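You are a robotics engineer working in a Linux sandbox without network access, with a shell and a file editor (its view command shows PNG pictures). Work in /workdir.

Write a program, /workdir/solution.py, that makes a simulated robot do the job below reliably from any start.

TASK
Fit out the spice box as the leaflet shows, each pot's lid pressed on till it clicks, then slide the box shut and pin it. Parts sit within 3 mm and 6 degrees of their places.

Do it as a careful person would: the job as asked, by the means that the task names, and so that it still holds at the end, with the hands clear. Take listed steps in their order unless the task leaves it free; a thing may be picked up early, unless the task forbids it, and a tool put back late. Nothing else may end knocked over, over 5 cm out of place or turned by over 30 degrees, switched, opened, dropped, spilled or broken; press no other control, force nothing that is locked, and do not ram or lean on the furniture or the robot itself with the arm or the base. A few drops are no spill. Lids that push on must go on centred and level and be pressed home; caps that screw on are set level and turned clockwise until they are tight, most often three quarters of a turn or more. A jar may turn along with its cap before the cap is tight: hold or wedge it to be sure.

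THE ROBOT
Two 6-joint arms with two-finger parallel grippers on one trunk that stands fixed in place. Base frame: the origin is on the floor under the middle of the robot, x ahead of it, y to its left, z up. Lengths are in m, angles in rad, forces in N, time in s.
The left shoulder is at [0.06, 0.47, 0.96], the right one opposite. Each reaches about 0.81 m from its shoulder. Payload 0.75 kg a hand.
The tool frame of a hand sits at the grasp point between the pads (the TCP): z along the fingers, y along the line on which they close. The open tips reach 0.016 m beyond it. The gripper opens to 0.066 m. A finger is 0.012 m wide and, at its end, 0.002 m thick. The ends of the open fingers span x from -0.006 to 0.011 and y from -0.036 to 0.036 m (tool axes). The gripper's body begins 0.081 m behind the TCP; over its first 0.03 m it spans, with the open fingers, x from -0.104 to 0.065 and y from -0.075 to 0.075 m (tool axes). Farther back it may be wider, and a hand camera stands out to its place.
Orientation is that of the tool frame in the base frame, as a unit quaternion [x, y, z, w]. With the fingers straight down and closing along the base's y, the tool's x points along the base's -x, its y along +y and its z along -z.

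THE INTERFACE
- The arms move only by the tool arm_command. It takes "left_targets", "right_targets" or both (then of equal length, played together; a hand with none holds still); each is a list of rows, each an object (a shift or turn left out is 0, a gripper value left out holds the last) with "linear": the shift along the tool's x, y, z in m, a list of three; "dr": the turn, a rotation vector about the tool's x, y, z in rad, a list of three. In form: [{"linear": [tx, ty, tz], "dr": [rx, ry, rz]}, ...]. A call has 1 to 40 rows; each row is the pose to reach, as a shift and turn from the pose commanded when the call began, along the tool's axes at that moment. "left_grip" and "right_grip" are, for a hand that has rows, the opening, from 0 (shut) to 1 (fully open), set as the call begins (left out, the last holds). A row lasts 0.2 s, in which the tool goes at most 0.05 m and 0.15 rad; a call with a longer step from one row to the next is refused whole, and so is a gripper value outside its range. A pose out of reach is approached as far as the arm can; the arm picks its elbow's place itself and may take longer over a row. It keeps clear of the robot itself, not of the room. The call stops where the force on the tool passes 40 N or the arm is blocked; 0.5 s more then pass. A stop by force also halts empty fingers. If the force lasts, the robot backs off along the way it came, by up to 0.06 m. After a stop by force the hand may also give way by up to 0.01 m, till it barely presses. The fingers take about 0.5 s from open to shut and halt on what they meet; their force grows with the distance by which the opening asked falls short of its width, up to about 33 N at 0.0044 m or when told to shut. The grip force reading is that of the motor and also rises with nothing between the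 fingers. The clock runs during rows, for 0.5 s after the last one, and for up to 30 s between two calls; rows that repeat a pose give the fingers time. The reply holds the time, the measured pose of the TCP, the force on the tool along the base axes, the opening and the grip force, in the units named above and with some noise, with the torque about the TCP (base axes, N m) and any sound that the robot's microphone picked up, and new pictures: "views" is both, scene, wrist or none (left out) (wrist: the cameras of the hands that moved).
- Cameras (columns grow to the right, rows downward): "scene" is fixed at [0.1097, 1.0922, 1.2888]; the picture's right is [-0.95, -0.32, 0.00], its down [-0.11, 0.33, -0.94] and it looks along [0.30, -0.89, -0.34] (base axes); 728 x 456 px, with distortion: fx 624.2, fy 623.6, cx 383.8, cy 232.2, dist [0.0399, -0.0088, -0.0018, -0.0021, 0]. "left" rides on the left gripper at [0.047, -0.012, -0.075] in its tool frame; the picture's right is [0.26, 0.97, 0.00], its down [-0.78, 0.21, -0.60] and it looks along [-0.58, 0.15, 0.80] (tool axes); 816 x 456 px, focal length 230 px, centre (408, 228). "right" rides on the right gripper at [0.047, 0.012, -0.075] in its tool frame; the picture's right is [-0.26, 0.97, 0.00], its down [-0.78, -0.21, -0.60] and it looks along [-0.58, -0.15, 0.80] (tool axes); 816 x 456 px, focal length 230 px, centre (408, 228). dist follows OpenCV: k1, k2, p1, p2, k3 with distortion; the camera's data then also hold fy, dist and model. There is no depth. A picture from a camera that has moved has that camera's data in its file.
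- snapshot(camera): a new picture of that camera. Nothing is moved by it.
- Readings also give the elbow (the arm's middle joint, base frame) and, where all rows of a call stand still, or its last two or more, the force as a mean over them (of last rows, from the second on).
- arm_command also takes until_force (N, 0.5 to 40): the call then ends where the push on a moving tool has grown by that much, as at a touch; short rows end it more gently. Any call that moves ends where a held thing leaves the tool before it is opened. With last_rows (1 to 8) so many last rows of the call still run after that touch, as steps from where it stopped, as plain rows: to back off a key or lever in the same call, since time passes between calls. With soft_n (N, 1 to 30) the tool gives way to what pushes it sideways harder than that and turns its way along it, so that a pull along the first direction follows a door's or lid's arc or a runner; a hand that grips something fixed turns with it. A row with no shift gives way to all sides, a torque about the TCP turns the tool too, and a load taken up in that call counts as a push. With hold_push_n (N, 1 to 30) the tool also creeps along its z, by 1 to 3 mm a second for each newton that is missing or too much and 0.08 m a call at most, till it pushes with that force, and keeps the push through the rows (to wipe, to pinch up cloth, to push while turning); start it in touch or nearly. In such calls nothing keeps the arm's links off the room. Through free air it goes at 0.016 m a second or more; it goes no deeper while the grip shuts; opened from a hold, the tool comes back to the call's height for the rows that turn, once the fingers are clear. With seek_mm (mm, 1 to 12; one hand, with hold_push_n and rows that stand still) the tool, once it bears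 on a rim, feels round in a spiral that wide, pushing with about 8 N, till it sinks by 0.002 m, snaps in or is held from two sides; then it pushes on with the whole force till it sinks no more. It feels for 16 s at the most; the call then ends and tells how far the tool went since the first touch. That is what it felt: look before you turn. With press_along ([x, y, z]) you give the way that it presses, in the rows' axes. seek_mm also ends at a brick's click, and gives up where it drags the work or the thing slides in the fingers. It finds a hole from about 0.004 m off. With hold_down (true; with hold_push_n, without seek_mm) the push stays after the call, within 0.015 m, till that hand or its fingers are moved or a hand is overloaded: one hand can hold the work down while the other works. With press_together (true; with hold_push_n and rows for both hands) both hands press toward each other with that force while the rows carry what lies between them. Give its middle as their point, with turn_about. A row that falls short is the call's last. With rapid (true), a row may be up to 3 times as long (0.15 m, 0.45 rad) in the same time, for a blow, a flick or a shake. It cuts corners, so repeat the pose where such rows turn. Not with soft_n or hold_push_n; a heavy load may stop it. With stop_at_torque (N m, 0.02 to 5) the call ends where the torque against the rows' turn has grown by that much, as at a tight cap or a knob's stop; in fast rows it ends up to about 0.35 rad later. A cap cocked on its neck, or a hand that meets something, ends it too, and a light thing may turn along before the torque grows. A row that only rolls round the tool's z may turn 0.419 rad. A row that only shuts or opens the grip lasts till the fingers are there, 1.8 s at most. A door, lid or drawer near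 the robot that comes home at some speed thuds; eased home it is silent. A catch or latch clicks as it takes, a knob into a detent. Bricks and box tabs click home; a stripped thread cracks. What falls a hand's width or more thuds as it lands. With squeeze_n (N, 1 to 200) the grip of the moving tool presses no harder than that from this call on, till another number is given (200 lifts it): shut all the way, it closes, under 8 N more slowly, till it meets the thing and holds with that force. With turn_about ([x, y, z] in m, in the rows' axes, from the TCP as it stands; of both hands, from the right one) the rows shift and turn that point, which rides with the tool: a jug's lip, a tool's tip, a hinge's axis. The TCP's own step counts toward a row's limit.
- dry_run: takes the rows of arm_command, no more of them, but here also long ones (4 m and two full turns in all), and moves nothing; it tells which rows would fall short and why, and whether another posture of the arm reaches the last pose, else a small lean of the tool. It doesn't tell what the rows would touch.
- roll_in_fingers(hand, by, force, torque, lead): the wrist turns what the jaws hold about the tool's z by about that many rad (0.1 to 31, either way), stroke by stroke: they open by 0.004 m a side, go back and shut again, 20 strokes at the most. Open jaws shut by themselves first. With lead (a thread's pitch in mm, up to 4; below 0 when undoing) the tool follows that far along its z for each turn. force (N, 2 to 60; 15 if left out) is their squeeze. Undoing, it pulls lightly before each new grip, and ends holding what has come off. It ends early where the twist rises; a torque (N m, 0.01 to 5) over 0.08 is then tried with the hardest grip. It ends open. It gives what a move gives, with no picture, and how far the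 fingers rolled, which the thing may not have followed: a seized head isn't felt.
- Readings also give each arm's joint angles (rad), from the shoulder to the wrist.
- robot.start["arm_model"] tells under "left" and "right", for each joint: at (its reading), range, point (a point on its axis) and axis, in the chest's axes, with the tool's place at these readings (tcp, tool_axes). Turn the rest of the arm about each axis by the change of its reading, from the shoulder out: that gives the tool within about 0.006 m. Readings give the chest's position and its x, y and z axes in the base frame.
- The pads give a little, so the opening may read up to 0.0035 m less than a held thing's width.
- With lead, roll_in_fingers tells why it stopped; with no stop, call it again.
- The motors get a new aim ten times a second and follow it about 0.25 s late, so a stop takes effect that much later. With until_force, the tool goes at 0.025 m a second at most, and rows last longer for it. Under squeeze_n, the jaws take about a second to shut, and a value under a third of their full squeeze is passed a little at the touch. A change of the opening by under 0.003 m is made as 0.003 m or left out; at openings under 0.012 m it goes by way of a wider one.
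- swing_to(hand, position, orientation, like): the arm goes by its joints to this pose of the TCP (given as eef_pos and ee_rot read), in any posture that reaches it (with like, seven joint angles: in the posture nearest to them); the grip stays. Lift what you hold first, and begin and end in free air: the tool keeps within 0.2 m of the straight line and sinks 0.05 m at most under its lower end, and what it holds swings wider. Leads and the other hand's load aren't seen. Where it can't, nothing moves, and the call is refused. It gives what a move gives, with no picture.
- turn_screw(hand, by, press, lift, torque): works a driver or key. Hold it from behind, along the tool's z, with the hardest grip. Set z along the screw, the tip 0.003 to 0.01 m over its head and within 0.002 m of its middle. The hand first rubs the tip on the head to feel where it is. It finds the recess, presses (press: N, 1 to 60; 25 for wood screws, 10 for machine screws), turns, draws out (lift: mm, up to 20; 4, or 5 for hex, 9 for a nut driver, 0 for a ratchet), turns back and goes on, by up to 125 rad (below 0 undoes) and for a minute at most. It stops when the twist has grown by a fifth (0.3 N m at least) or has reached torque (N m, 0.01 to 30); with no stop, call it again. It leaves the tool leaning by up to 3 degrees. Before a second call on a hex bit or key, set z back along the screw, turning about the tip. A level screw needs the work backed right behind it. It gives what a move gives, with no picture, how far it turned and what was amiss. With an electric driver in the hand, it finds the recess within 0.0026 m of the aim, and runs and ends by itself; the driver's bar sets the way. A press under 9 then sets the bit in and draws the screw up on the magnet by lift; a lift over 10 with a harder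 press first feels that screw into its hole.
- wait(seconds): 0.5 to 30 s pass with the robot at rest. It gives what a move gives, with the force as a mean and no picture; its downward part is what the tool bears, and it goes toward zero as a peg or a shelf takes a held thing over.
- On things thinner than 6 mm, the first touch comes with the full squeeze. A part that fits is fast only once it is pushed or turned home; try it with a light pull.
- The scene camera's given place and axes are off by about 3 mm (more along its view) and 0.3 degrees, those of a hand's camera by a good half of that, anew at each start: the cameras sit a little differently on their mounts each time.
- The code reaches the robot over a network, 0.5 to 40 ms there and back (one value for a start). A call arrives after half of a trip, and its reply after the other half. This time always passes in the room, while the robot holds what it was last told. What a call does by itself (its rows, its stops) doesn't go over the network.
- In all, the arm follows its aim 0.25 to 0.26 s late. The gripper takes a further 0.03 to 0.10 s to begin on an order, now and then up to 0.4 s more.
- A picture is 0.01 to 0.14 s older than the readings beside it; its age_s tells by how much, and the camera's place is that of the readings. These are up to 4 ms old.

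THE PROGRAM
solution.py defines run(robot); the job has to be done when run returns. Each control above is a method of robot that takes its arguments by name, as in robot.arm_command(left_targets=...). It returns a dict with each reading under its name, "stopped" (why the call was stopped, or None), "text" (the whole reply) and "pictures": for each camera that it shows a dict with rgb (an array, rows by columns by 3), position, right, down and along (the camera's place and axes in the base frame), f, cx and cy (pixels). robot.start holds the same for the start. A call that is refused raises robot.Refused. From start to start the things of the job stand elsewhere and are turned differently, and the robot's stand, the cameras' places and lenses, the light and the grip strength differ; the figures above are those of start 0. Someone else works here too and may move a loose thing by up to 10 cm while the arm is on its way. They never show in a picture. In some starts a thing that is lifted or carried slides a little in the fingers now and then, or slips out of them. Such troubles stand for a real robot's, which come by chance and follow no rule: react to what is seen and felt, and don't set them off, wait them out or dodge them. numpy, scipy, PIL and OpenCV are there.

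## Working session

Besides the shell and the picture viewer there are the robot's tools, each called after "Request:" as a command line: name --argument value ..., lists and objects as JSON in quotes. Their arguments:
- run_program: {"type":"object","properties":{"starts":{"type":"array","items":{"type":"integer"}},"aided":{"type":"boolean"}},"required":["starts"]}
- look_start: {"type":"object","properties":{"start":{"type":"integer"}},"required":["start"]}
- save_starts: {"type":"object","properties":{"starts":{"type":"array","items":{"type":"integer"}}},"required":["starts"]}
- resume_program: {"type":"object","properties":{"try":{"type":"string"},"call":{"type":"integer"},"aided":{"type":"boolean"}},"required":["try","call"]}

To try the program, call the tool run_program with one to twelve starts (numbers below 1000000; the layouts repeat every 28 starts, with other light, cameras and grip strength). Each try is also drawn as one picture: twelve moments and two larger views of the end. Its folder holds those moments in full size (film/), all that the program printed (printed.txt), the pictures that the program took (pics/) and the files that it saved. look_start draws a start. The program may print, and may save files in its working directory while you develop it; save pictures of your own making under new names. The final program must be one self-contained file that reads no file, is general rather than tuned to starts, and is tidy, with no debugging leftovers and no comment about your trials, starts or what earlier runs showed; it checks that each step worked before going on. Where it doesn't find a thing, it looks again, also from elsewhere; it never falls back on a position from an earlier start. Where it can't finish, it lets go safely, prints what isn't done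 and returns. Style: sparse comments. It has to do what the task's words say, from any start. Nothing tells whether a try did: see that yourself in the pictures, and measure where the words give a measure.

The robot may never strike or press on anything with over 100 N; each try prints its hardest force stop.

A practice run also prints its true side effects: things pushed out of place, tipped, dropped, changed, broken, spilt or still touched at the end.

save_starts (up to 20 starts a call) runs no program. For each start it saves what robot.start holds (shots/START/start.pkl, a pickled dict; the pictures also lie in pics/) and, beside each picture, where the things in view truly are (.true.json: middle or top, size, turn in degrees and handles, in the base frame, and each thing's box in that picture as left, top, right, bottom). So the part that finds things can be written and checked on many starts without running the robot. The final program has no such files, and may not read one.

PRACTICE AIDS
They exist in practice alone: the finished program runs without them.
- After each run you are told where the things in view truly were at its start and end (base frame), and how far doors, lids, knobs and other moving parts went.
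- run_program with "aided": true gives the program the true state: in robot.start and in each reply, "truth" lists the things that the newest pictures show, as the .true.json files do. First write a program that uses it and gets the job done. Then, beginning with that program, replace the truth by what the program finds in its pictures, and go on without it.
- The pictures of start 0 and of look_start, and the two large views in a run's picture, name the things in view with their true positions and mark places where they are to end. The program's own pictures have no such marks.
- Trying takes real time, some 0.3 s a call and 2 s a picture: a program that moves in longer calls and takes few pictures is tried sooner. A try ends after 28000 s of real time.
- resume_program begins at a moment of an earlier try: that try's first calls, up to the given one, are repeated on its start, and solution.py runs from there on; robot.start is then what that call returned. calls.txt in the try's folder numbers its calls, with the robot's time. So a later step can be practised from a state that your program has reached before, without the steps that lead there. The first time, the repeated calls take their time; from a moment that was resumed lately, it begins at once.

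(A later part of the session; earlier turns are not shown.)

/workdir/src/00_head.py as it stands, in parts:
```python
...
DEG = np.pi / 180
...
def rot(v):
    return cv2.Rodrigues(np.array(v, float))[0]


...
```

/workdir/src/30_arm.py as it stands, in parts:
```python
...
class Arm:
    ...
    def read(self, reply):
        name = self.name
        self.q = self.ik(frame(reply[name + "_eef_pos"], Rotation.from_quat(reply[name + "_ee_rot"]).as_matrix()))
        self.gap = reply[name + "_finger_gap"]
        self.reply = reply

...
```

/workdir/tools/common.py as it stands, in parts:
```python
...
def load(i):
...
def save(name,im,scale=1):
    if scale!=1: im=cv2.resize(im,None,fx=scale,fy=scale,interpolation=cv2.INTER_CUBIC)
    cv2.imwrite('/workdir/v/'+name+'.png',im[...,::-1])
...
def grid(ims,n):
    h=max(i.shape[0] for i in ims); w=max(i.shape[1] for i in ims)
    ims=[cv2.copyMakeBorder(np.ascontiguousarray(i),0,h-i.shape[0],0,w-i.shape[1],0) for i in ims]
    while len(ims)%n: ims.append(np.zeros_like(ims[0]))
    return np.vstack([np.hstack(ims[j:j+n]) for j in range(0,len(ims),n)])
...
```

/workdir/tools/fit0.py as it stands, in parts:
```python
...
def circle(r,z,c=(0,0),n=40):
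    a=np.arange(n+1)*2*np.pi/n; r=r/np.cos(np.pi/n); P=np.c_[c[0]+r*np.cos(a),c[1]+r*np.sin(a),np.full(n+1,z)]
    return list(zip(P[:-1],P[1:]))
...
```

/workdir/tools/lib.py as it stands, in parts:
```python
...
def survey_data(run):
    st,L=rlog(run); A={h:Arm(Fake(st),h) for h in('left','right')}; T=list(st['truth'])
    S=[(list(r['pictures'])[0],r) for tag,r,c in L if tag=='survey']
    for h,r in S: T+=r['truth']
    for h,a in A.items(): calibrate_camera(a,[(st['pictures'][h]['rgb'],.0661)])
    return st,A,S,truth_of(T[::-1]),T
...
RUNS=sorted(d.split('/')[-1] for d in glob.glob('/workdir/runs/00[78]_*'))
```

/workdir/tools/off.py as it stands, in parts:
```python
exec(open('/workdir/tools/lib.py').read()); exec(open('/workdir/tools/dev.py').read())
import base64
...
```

View /workdir/start0/pics/000_scene.png

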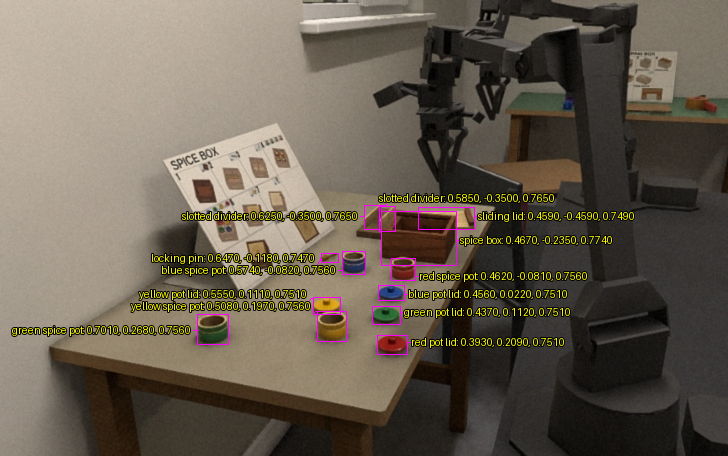

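```bash
cd /workdir; cat runs/014*/notes.txt | tail -60; cat runs/015*/notes.txt | tail; ls runs/014* runs/013*
```

```text
[448 v10] rel [ 1.4  0.1  1.4 -1.4  3.7  1. ]
[449 v10]    >> None ['heard: snap']
[451 v11] feel yellow pot lid q 0.73 0.73 seen 0.61 [  1.1  -0.2  -1.  -19.3  14.9   2.9]
[451 v11] rel [ 1.5  0.2  0.5 -2.3  6.  -2.6]
[453 v11] plan blue pot lid inf None
[453 v11] bring blue pot lid left 2.1747132061800554 0.45 [  390.    -80.    740.      0.      0.  -1047.2]
[456 v12] take blue pot lid ['blue pot lid'] [ 0.1 -0.1  0.   0.   0.   0. ]
[459 v13] take blue pot lid ['blue pot lid'] [ 0.1 -0.1  0.   0.   0.   0. ]
[464 v13] err [-1.3  0.5 -0.7 12.1  3.   5.8]
[465 v13] gap 0.0124 [-2.1  0.2 -1.4 17.8  5.5  1.1]
[467 v14] feel blue pot lid q 0.88 0.88 seen 0.65 [  0.2  -0.1  -0.1 -15.3  -9.1   7.8]
[469 v15] feel blue pot lid q 0.86 0.86 seen 0.65 [  0.2  -0.1  -0.  -12.8  -8.2   6.6]
[473 v15] plan blue pot lid 0.4582249761193815 0.15
[477 v16] take blue pot lid ['box', 'blue pot lid'] [-1.9  1.6  0.   0.   0.   0. ]
[483 v17] take blue pot lid ['box', 'blue pot lid'] [-1.8  1.9  0.   0.   0.   0. ]
[488 v17] err [-0.  -0.8 -0.5 -3.3 -0.6 -3.9]
[489 v17] gap 0.0125 [-0.3 -0.1 -0.9  1.7  3.4 -5.3]
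[491 v18] feel blue pot lid q 0.78 0.78 seen 0.58 [ -0.5  -0.4   0.3 -18.1   7.6   2.7]
[493 v19] feel blue pot lid q 0.88 0.88 seen 0.58 [ -0.3  -0.3  -0.1 -20.3   8.7   3.1]
[493 v19] rel [-0.6  0.8 54.8  0.  -0.3  6.5] True
[497 v20] feel blue pot lid q 0.79 0.80 seen 0.59 [ -0.1  -0.3  -0.7 -18.5  -1.9   2.8]
[497 v20] rel [ 0.1  0.2 27.5 -2.5 -9.7 -4.4] True
[502 v21] feel blue pot lid q 0.57 0.58 seen 0.59 [  0.   -0.4  -0.6 -25.8  -3.5   3.9]
[502 v21] rel [-0.2  0.1  7.5  8.2  0.7  5.6] True
[504 v22] feel blue pot lid q 0.60 0.60 seen 0.59 [ -0.2  -0.3  -0.2 -23.4  -6.1   3.6]
[504 v22] rel [ 0.6  1.1  1.1 -4.  -4.9  2.3]
[505 v22]    >> None ['heard: snap']
[507 v23] feel blue pot lid q 0.61 0.57 seen 0.60 [ -0.5  -0.1   0.7 -28.8 -24.1   4.6]
[507 v23] rel [  1.5   1.9  -1.4   9.1 -15.9  -1.5]
[510 v24] CHECK lids
[510 v24] plan sliding lid 0.9418493431805937 0.0
[513 v25] take sliding lid ['box', 'rack', 'sliding lid'] [ 0.   0.   0.   0.   0.  -0.1]
[519 v26] take sliding lid ['box', 'rack', 'sliding lid'] [-0.   0.   0.   0.   0.  -0.2]
[522 v26] err [ 0.   0.6 -0.2  2.   0.4 -0.1]
[523 v26] gap 0.0134 [ 0.2  0.6 -0.3 -2.2 -1.2 -2.1]
[523 v26] CHECK held
[525 v27] feel sliding lid q 0.82 0.82 seen 0.45 [ -0.1  -0.4   1.5 -13.5  -1.2   3.7]
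[527 v28] feel sliding lid q 0.83 0.84 seen 0.45 [ -0.1  -0.3   1.5 -12.9  -1.7   4.3]
[530 v29] feel sliding lid q 0.84 0.84 seen 0.45 [ -0.2  -0.4   1.6 -14.1  -1.3   3.3]
[530 v29] rel [159.7  -0.3  57.3  -1.9   2.   -1.2] False [  457.1  -243.8 -1538. ] [2.3, 0.2, 3.2]
[535 v30] feel sliding lid q 0.86 0.86 seen 0.45 [ -0.2  -0.3   1.4 -11.4  -0.    3.4]
[535 v30] rel [152.2   0.   59.5   0.5   1.3  -2.5] True [  457.1  -243.8 -1538. ] [7.9, 2.5, -4.7]
[537 v31] feel sliding lid q 0.85 0.85 seen 0.44 [ -0.1  -0.3   1.5 -11.9  -0.1   3.6]
[537 v31] rel [148.9   0.5  59.4   7.3   1.5  -2.9] False [  457.1  -243.8 -1537.9] [7.4, -0.9, -2.4]
[539 v32] feel sliding lid q 0.85 0.86 seen 0.43 [ -0.1  -0.3   1.2 -15.9  -1.1   1.1]
[539 v32] rel [140.7  -0.5  56.9  -4.6   6.   -3.2] False [  457.1  -243.8 -1537.9] [-8.9, -1.5, 0.9]
[541 v33] feel sliding lid q 0.81 0.82 seen 0.43 [ -0.1  -0.2   0.7 -12.1  -3.8  -0.1]
[541 v33] rel [123.8   1.1  57.1   3.1   2.   -1.4] False [  457.1  -243.8 -1537.9] [-6.7, -2.0, 0.0]
[543 v34] feel sliding lid q 0.85 0.85 seen 0.43 [ -0.   -0.2   0.4 -13.5  -0.8  -1.7]
[543 v34] rel [90.2  0.6 56.5 -0.3  0.8 -3.7] False [  457.1  -243.8 -1537.9] [-8.7, -3.7, 1.2]
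[545 v35] feel sliding lid q 0.82 0.79 seen 0.43 [ -0.1  -0.3   0.7 -19.7  -2.2  -2.5]
[545 v35] rel [49.4  0.  56.4  0.6  4.3 -2.4] False [  457.1  -243.8 -1537.9] [-9.3, -3.6, 1.0]
[547 v36] feel sliding lid q 0.83 0.80 seen 0.43 [ -0.1  -0.5   1.5 -27.1   2.   -1.2]
[547 v36] rel [15.5  0.1 56.1 -5.9  7.4 -1.1] False [  457.1  -243.8 -1537.9] [-9.1, -4.0, 0.6]
[549 v37] feel sliding lid q 0.85 0.85 seen 0.42 [ 0.1 -0.1 -0.1 -9.6 -4.2 -2.9]
[549 v37] rel [  4.2   1.1  56.6   1.3 -14.4  -1. ] False [  457.1  -243.8 -1537.9] [-7.5, -4.7, 1.0]
[551 v38] feel sliding lid q 0.74 0.74 seen 0.42 [ 0.1  0.1 -0.4  1.4 -1.6 -3.9]
[551 v38] rel [  1.6   1.9  56.9  -2.7 -13.3  -4. ] False [  457.1  -243.8 -1537.9] [-10.4, -6.6, 1.1]
[554 v39] CHECK shut
[556 v40] real 196 s
  File "solution.py", line 1324, in run
    seat=H.fetch(pin,pin_grips(pin.rests[0],LEANS,FLIPS),pin_grips(pin.rests[0],(-.6,),(0,)),upright(.0665,0,.0445)@TURNS)
  File "solution.py", line 1228, in fetch
    self.bring(thing, carries, grips)
    ~~~~~~~~~~^^^^^^^^^^^^^^^^^^^^^^^
  File "solution.py", line 1218, in bring
    raise Trouble(f"the {thing.name} is out of reach")
<run_path>.Trouble: the pin is out of reach

[554 v-1] real 0 s
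runs/013_start30:
calls.txt
ck_green.pkl
ck_greenover.pkl
ck_red.pkl
ck_redover.pkl
film
film.png
log.pkl
notes.txt
pics
printed.txt
solution.py

runs/014_start30:
calls.txt
ck_held.pkl
ck_lids.pkl
ck_shut.pkl
film
film.png
log.pkl
notes.txt
pics
printed.txt
solution.py
```

```bash
cd /workdir; cat > t.py <<'E'
exec(open('/workdir/tools/lib.py').read())
ims=[]
for i in range(28):
    s,th=load(i)
    I=np.full((330,520,3),255,'u1')
    f=lambda x,y:(int((0.55-y)*430+10),int((0.95-x)*430))
    for n,t in th.items():
        c=t['centre']; sz=t.get('size'); 
        if i==0: print(n,t)
        R=rot((0,0,t.get('yaw',0)*DEG))
        P=np.array([(-1,-1,0),(1,-1,0),(1,1,0),(-1,1,0)])*np.array(sz)/2@R.T+c
        col={'red':(255,0,0),'green':(0,160,0),'blue':(0,0,255),'yellow':(200,200,0)}.get(n.split()[0],(0,0,0))
        if 'pot' in n: cv2.circle(I,f(*c[:2]),11,col,-1 if 'lid' not in n else 1)
        else:
            cv2.polylines(I,[np.array([f(*p[:2]) for p in P])],True,col)
            if 'box' in n or 'sliding' in n: cv2.line(I,f(*c[:2]),f(*(np.array(c)+R[:,0]*.07)[:2]),(255,0,255))
    for y in(.47,-.47): cv2.circle(I,f(.06,y),int(.56*430),(180,180,180))
    cv2.putText(I,str(i),(5,20),0,.6,(0,0,0)); ims.append(I)
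save('a',grid(ims[:16],4)); save('b',grid(ims[16:],4))
E
python3 t.py
```

```text
spice box {'name': 'spice box', 'centre': [0.467, -0.235, 0.774], 'size': [0.147, 0.142, 0.069], 'yaw': 3.0, 'tilt': 0, 'foot_top_z': [0.74, 0.809], 'box': [349, 149, 449, 248]}
slotted divider 0.585 -0.350 {'name': 'slotted divider', 'centre': [0.585, -0.35, 0.765], 'size': [0.123, 0.004, 0.038], 'yaw': -90.0, 'tilt': 0, 'foot_top_z': [0.746, 0.784], 'box': [341, 245, 394, 262]}
slotted divider 0.625 -0.350 {'name': 'slotted divider', 'centre': [0.625, -0.35, 0.765], 'size': [0.123, 0.004, 0.038], 'yaw': -90.0, 'tilt': 180, 'foot_top_z': [0.746, 0.784], 'box': [347, 258, 398, 274]}
red spice pot {'name': 'red spice pot', 'centre': [0.462, -0.081, 0.756], 'size': [0.05, 0.05, 0.032], 'yaw': 21.0, 'tilt': 0, 'foot_top_z': [0.74, 0.772], 'box': [468, 163, 491, 195]}
yellow spice pot {'name': 'yellow spice pot', 'centre': [0.508, 0.197, 0.756], 'size': [0.05, 0.05, 0.032], 'yaw': -118.0, 'tilt': 0, 'foot_top_z': [0.74, 0.772], 'box': [631, 155, 664, 162]}
green spice pot {'name': 'green spice pot', 'centre': [0.701, 0.268, 0.756], 'size': [0.05, 0.05, 0.032], 'yaw': 33.0, 'tilt': 0, 'foot_top_z': [0.74, 0.772], 'box': [631, 244, 669, 259]}
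blue spice pot {'name': 'blue spice pot', 'centre': [0.574, -0.082, 0.756], 'size': [0.05, 0.05, 0.032], 'yaw': -138.0, 'tilt': 0, 'foot_top_z': [0.74, 0.772], 'box': [471, 213, 499, 240]}
sliding lid {'name': 'sliding lid', 'centre': [0.459, -0.459, 0.749], 'size': [0.142, 0.131, 0.018], 'yaw': -163.0, 'tilt': 0, 'foot_top_z': [0.74, 0.758], 'box': [253, 168, 346, 227]}
locking pin {'name': 'locking pin', 'centre': [0.647, -0.118, 0.747], 'size': [0.014, 0.014, 0.045], 'yaw': 153.0, 'tilt': 90, 'foot_top_z': [0.74, 0.754], 'box': [460, 249, 479, 256]}
red pot lid {'name': 'red pot lid', 'centre': [0.393, 0.209, 0.751], 'size': [0.05, 0.05, 0.022], 'yaw': -176.0, 'tilt': 0, 'foot_top_z': [0.74, 0.762], 'box': [653, 78, 695, 116]}
yellow pot lid {'name': 'yellow pot lid', 'centre': [0.555, 0.111, 0.751], 'size': [0.05, 0.05, 0.022], 'yaw': 56.0, 'tilt': 0, 'foot_top_z': [0.74, 0.762]}
green pot lid {'name': 'green pot lid', 'centre': [0.437, 0.112, 0.751], 'size': [0.05, 0.05, 0.022], 'yaw': 103.0, 'tilt': 0, 'foot_top_z': [0.74, 0.762], 'box': [580, 125, 615, 155]}
blue pot lid {'name': 'blue pot lid', 'centre': [0.456, 0.022, 0.751], 'size': [0.05, 0.05, 0.022], 'yaw': -163.0, 'tilt': 0, 'foot_top_z': [0.74, 0.762], 'box': [530, 148, 555, 156]}
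```

View /workdir/v/a.png

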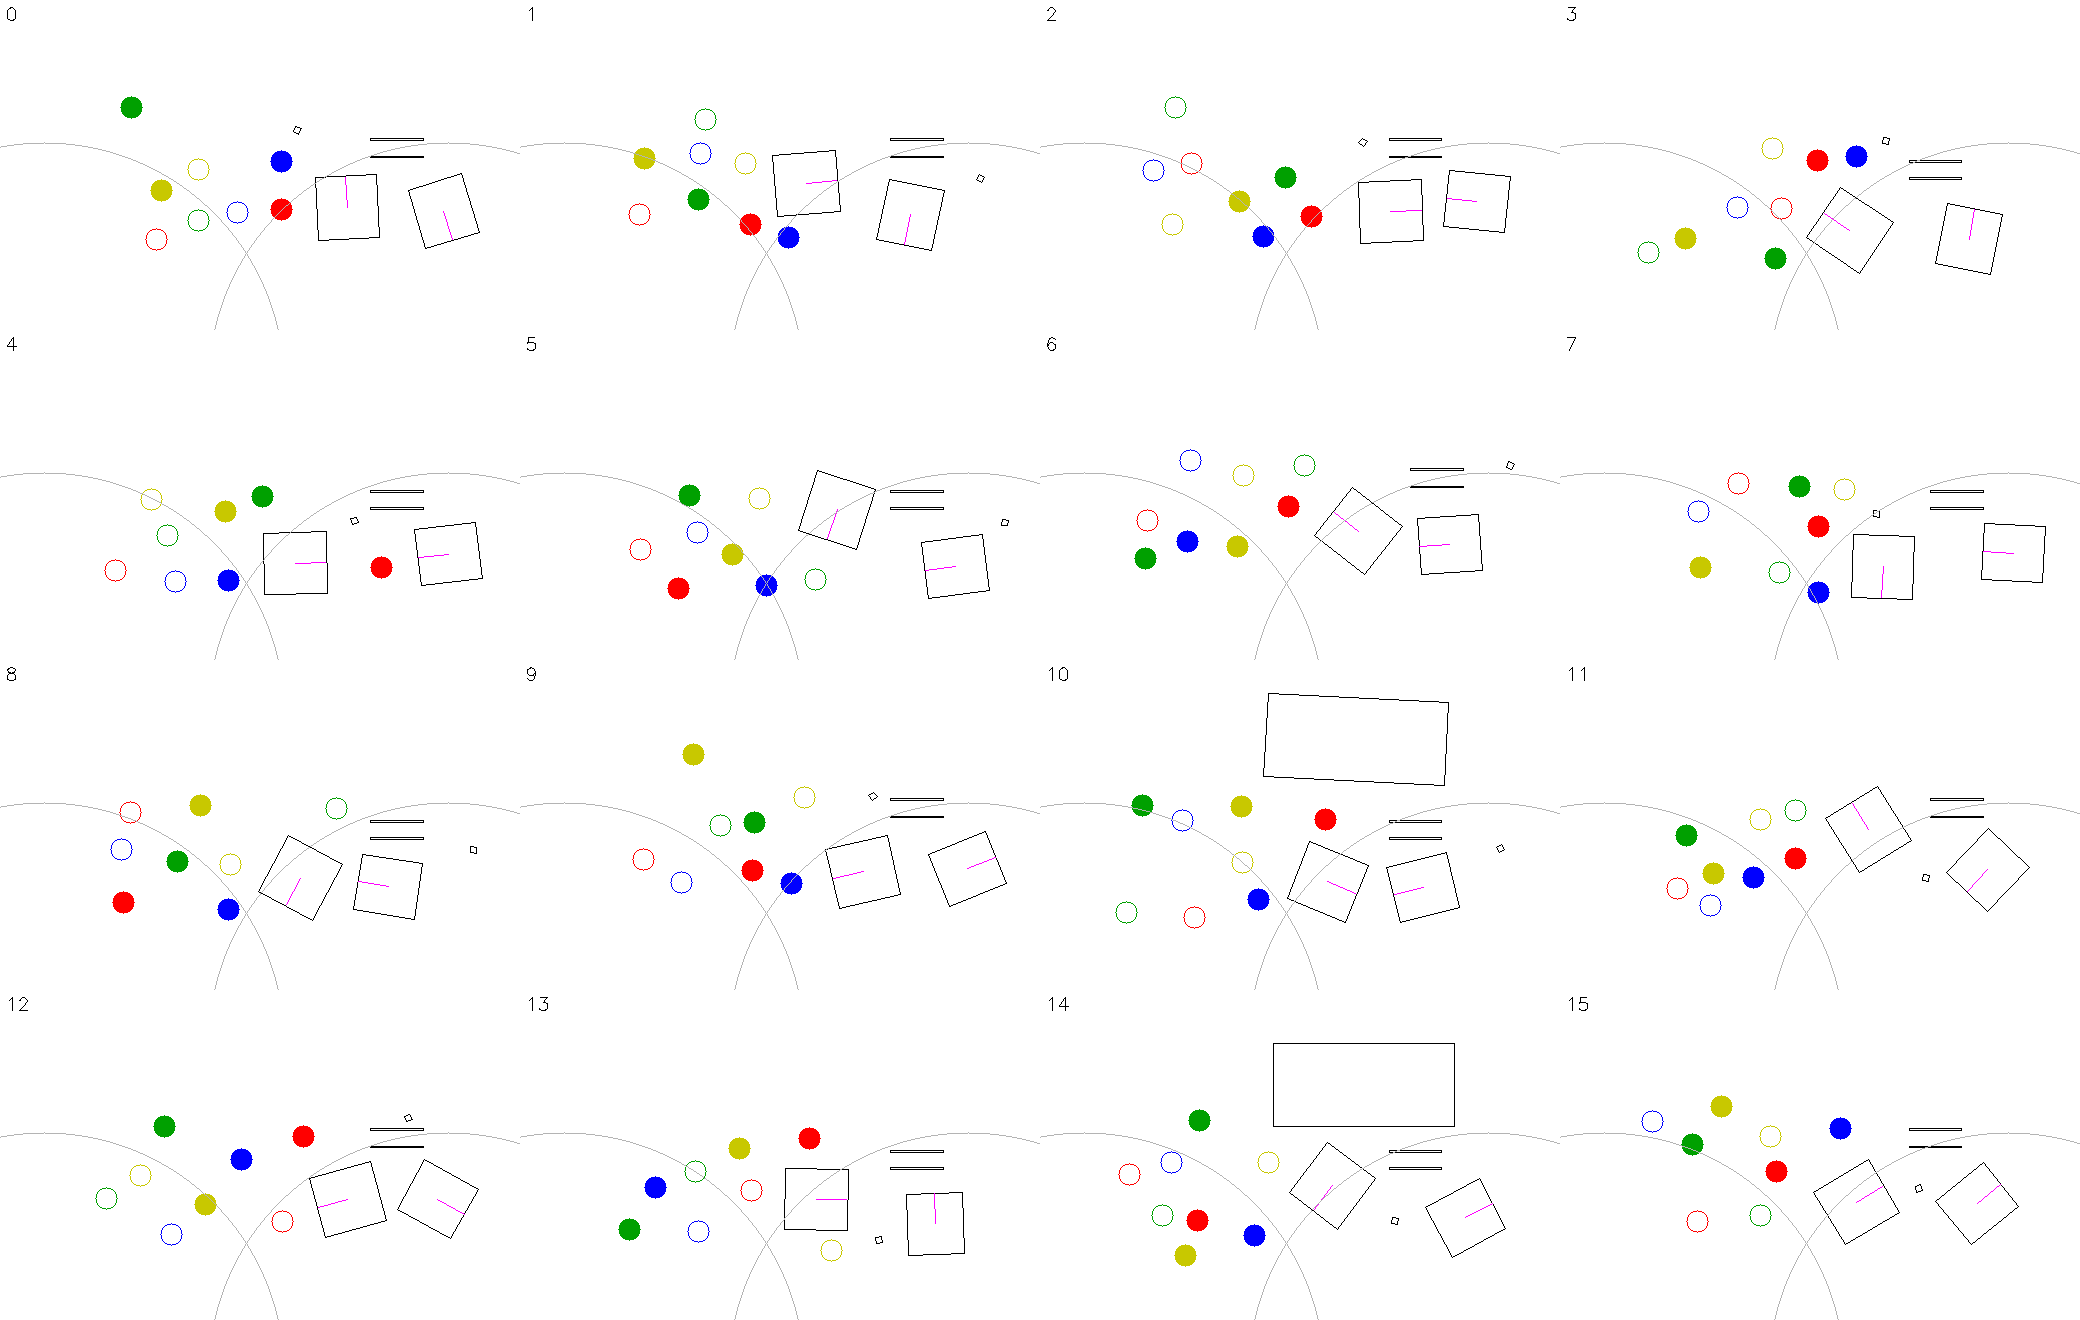

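View /workdir/v/b.png

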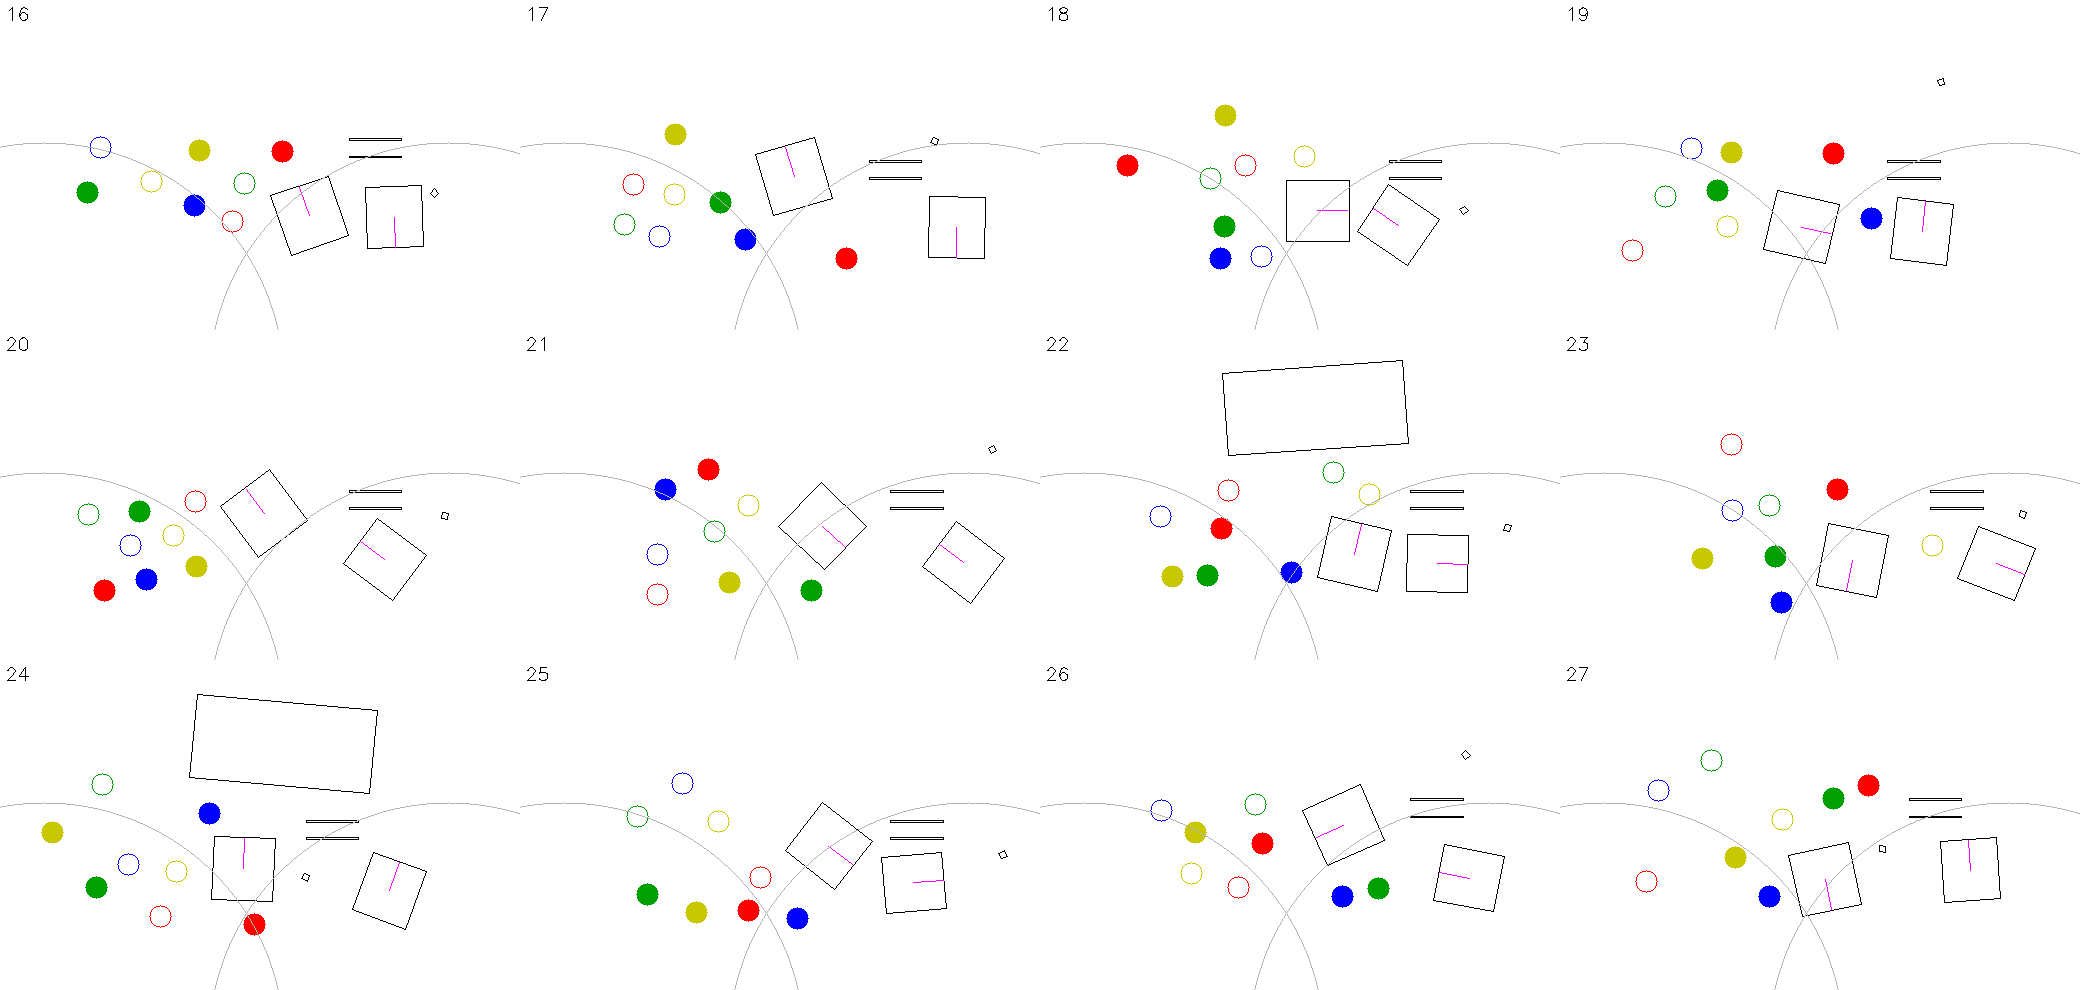

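```bash
cd /workdir; export OMP_NUM_THREADS=1 OPENBLAS_NUM_THREADS=1; cat > t.py <<'E'
exec(open('/workdir/tools/lib.py').read())
for i in range(28):
    s,th=load(i)
    d=sorted((t['centre'][0],t['centre'][1],t['tilt']) for n,t in th.items() if 'divider' in n)
    print(i,d,[(t['centre'],t['yaw']) for n,t in th.items() if 'leaflet' in n], len(th))
print([k for k in s])
for run in RUNS:
    st,A,S,tr,T=survey_data(run); print(run,[(t['centre'],t['yaw'],t['size']) for n,t in tr.items() if 'leaflet' in n or 'rack' in n])
E
python3 t.py; ls pics v | head -40
```

```text
0 [(0.585, -0.35, 0), (0.625, -0.35, 180)] [] 13
1 [(0.585, -0.35, 0), (0.625, -0.35, 180)] [] 13
2 [(0.585, -0.3, 0), (0.625, -0.3, 180)] [] 13
3 [(0.535, -0.3, 0), (0.575, -0.3, 180)] [] 13
4 [(0.535, -0.35, 0), (0.575, -0.35, 180)] [] 13
5 [(0.535, -0.35, 0), (0.575, -0.35, 180)] [] 13
6 [(0.585, -0.35, 0), (0.625, -0.35, 180)] [] 13
7 [(0.535, -0.35, 0), (0.575, -0.35, 180)] [] 13
8 [(0.535, -0.35, 0), (0.575, -0.35, 180)] [] 13
9 [(0.585, -0.35, 0), (0.625, -0.35, 180)] [] 13
10 [(0.535, -0.3, 0), (0.575, -0.3, 180)] [([0.765, -0.162, 0.873], -93.0)] 14
11 [(0.585, -0.35, 0), (0.625, -0.35, 180)] [] 13
12 [(0.585, -0.35, 0), (0.625, -0.35, 180)] [] 13
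13 [(0.535, -0.35, 0), (0.575, -0.35, 180)] [] 13
14 [(0.535, -0.3, 0), (0.575, -0.3, 180)] [([0.729, -0.18, 0.873], -90.0)] 14
15 [(0.585, -0.3, 0), (0.625, -0.3, 180)] [] 13
16 [(0.585, -0.3, 0), (0.625, -0.3, 180)] [] 13
17 [(0.535, -0.3, 0), (0.575, -0.3, 180)] [] 13
18 [(0.535, -0.3, 0), (0.575, -0.3, 180)] [] 13
19 [(0.535, -0.25, 0), (0.575, -0.25, 180)] [] 13
20 [(0.535, -0.3, 0), (0.575, -0.3, 180)] [] 13
21 [(0.535, -0.35, 0), (0.575, -0.35, 180)] [] 13
22 [(0.535, -0.35, 0), (0.575, -0.35, 180)] [([0.768, -0.067, 0.873], -86.0)] 14
23 [(0.535, -0.35, 0), (0.575, -0.35, 180)] [] 13
24 [(0.535, -0.2, 0), (0.575, -0.2, 180)] [([0.755, -0.086, 0.873], -95.0)] 14
25 [(0.535, -0.35, 0), (0.575, -0.35, 180)] [] 13
26 [(0.585, -0.35, 0), (0.625, -0.35, 180)] [] 13
27 [(0.585, -0.3, 0), (0.625, -0.3, 180)] [] 13
['stopped', 'text', 'clock', 'left_eef_pos', 'left_ee_rot', 'left_force', 'left_ft_torque', 'left_finger_gap', 'left_grip_force', 'left_joint angles', 'left_elbow', 'right_eef_pos', 'right_ee_rot', 'right_force', 'right_ft_torque', 'right_finger_gap', 'right_grip_force', 'right_joint angles', 'right_elbow', 'chest position', 'chest axes', 'pictures', 'arm_model']
007_start14 [([0.729, -0.18, 0.873], -90.0, [0.42, 0.193, 0.265])]
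007_start19 [([0.768, 0.057, 0.873], -89.0, [0.42, 0.193, 0.265])]
007_start20 [([0.759, -0.15, 0.873], -87.0, [0.42, 0.193, 0.265])]
007_start3 [([0.774, -0.108, 0.873], -92.0, [0.42, 0.193, 0.265])]
008_start29 [([0.807, -0.18, 0.873], -89.0, [0.42, 0.193, 0.265])]
008_start30 [([0.778, -0.13, 0.873], -96.0, [0.42, 0.193, 0.265])]
008_start33 [([0.756, -0.23, 0.873], -85.0, [0.42, 0.193, 0.265])]
008_start34 [([0.818, -0.142, 0.873], -89.0, [0.42, 0.193, 0.265])]
008_start35 [([0.774, -0.083, 0.873], -89.0, [0.42, 0.193, 0.265])]
008_start38 [([0.765, -0.161, 0.873], -93.0, [0.42, 0.193, 0.265])]
008_start39 [([0.824, -0.12, 0.873], -90.0, [0.42, 0.193, 0.265])]
008_start40 [([0.827, -0.075, 0.873], -89.0, [0.42, 0.193, 0.265])]
pics:

v:
a.png
a14.png
a19.png
a20.png
a3.png
armerr.pkl
b.png
boxviews.pkl
fingers.pkl
off.pkl
rackviews.pkl
s007_start14.png
s007_start19.png
s007_start20.png
s007_start3.png
s008_start29.png
s008_start30.png
s008_start33.png
s008_start34.png
s008_start35.png
s008_start38.png
s008_start39.png
s008_start40.png
sc0.png
sc12.png
sc18.png
sc24.png
sc6.png
spy.pkl
```

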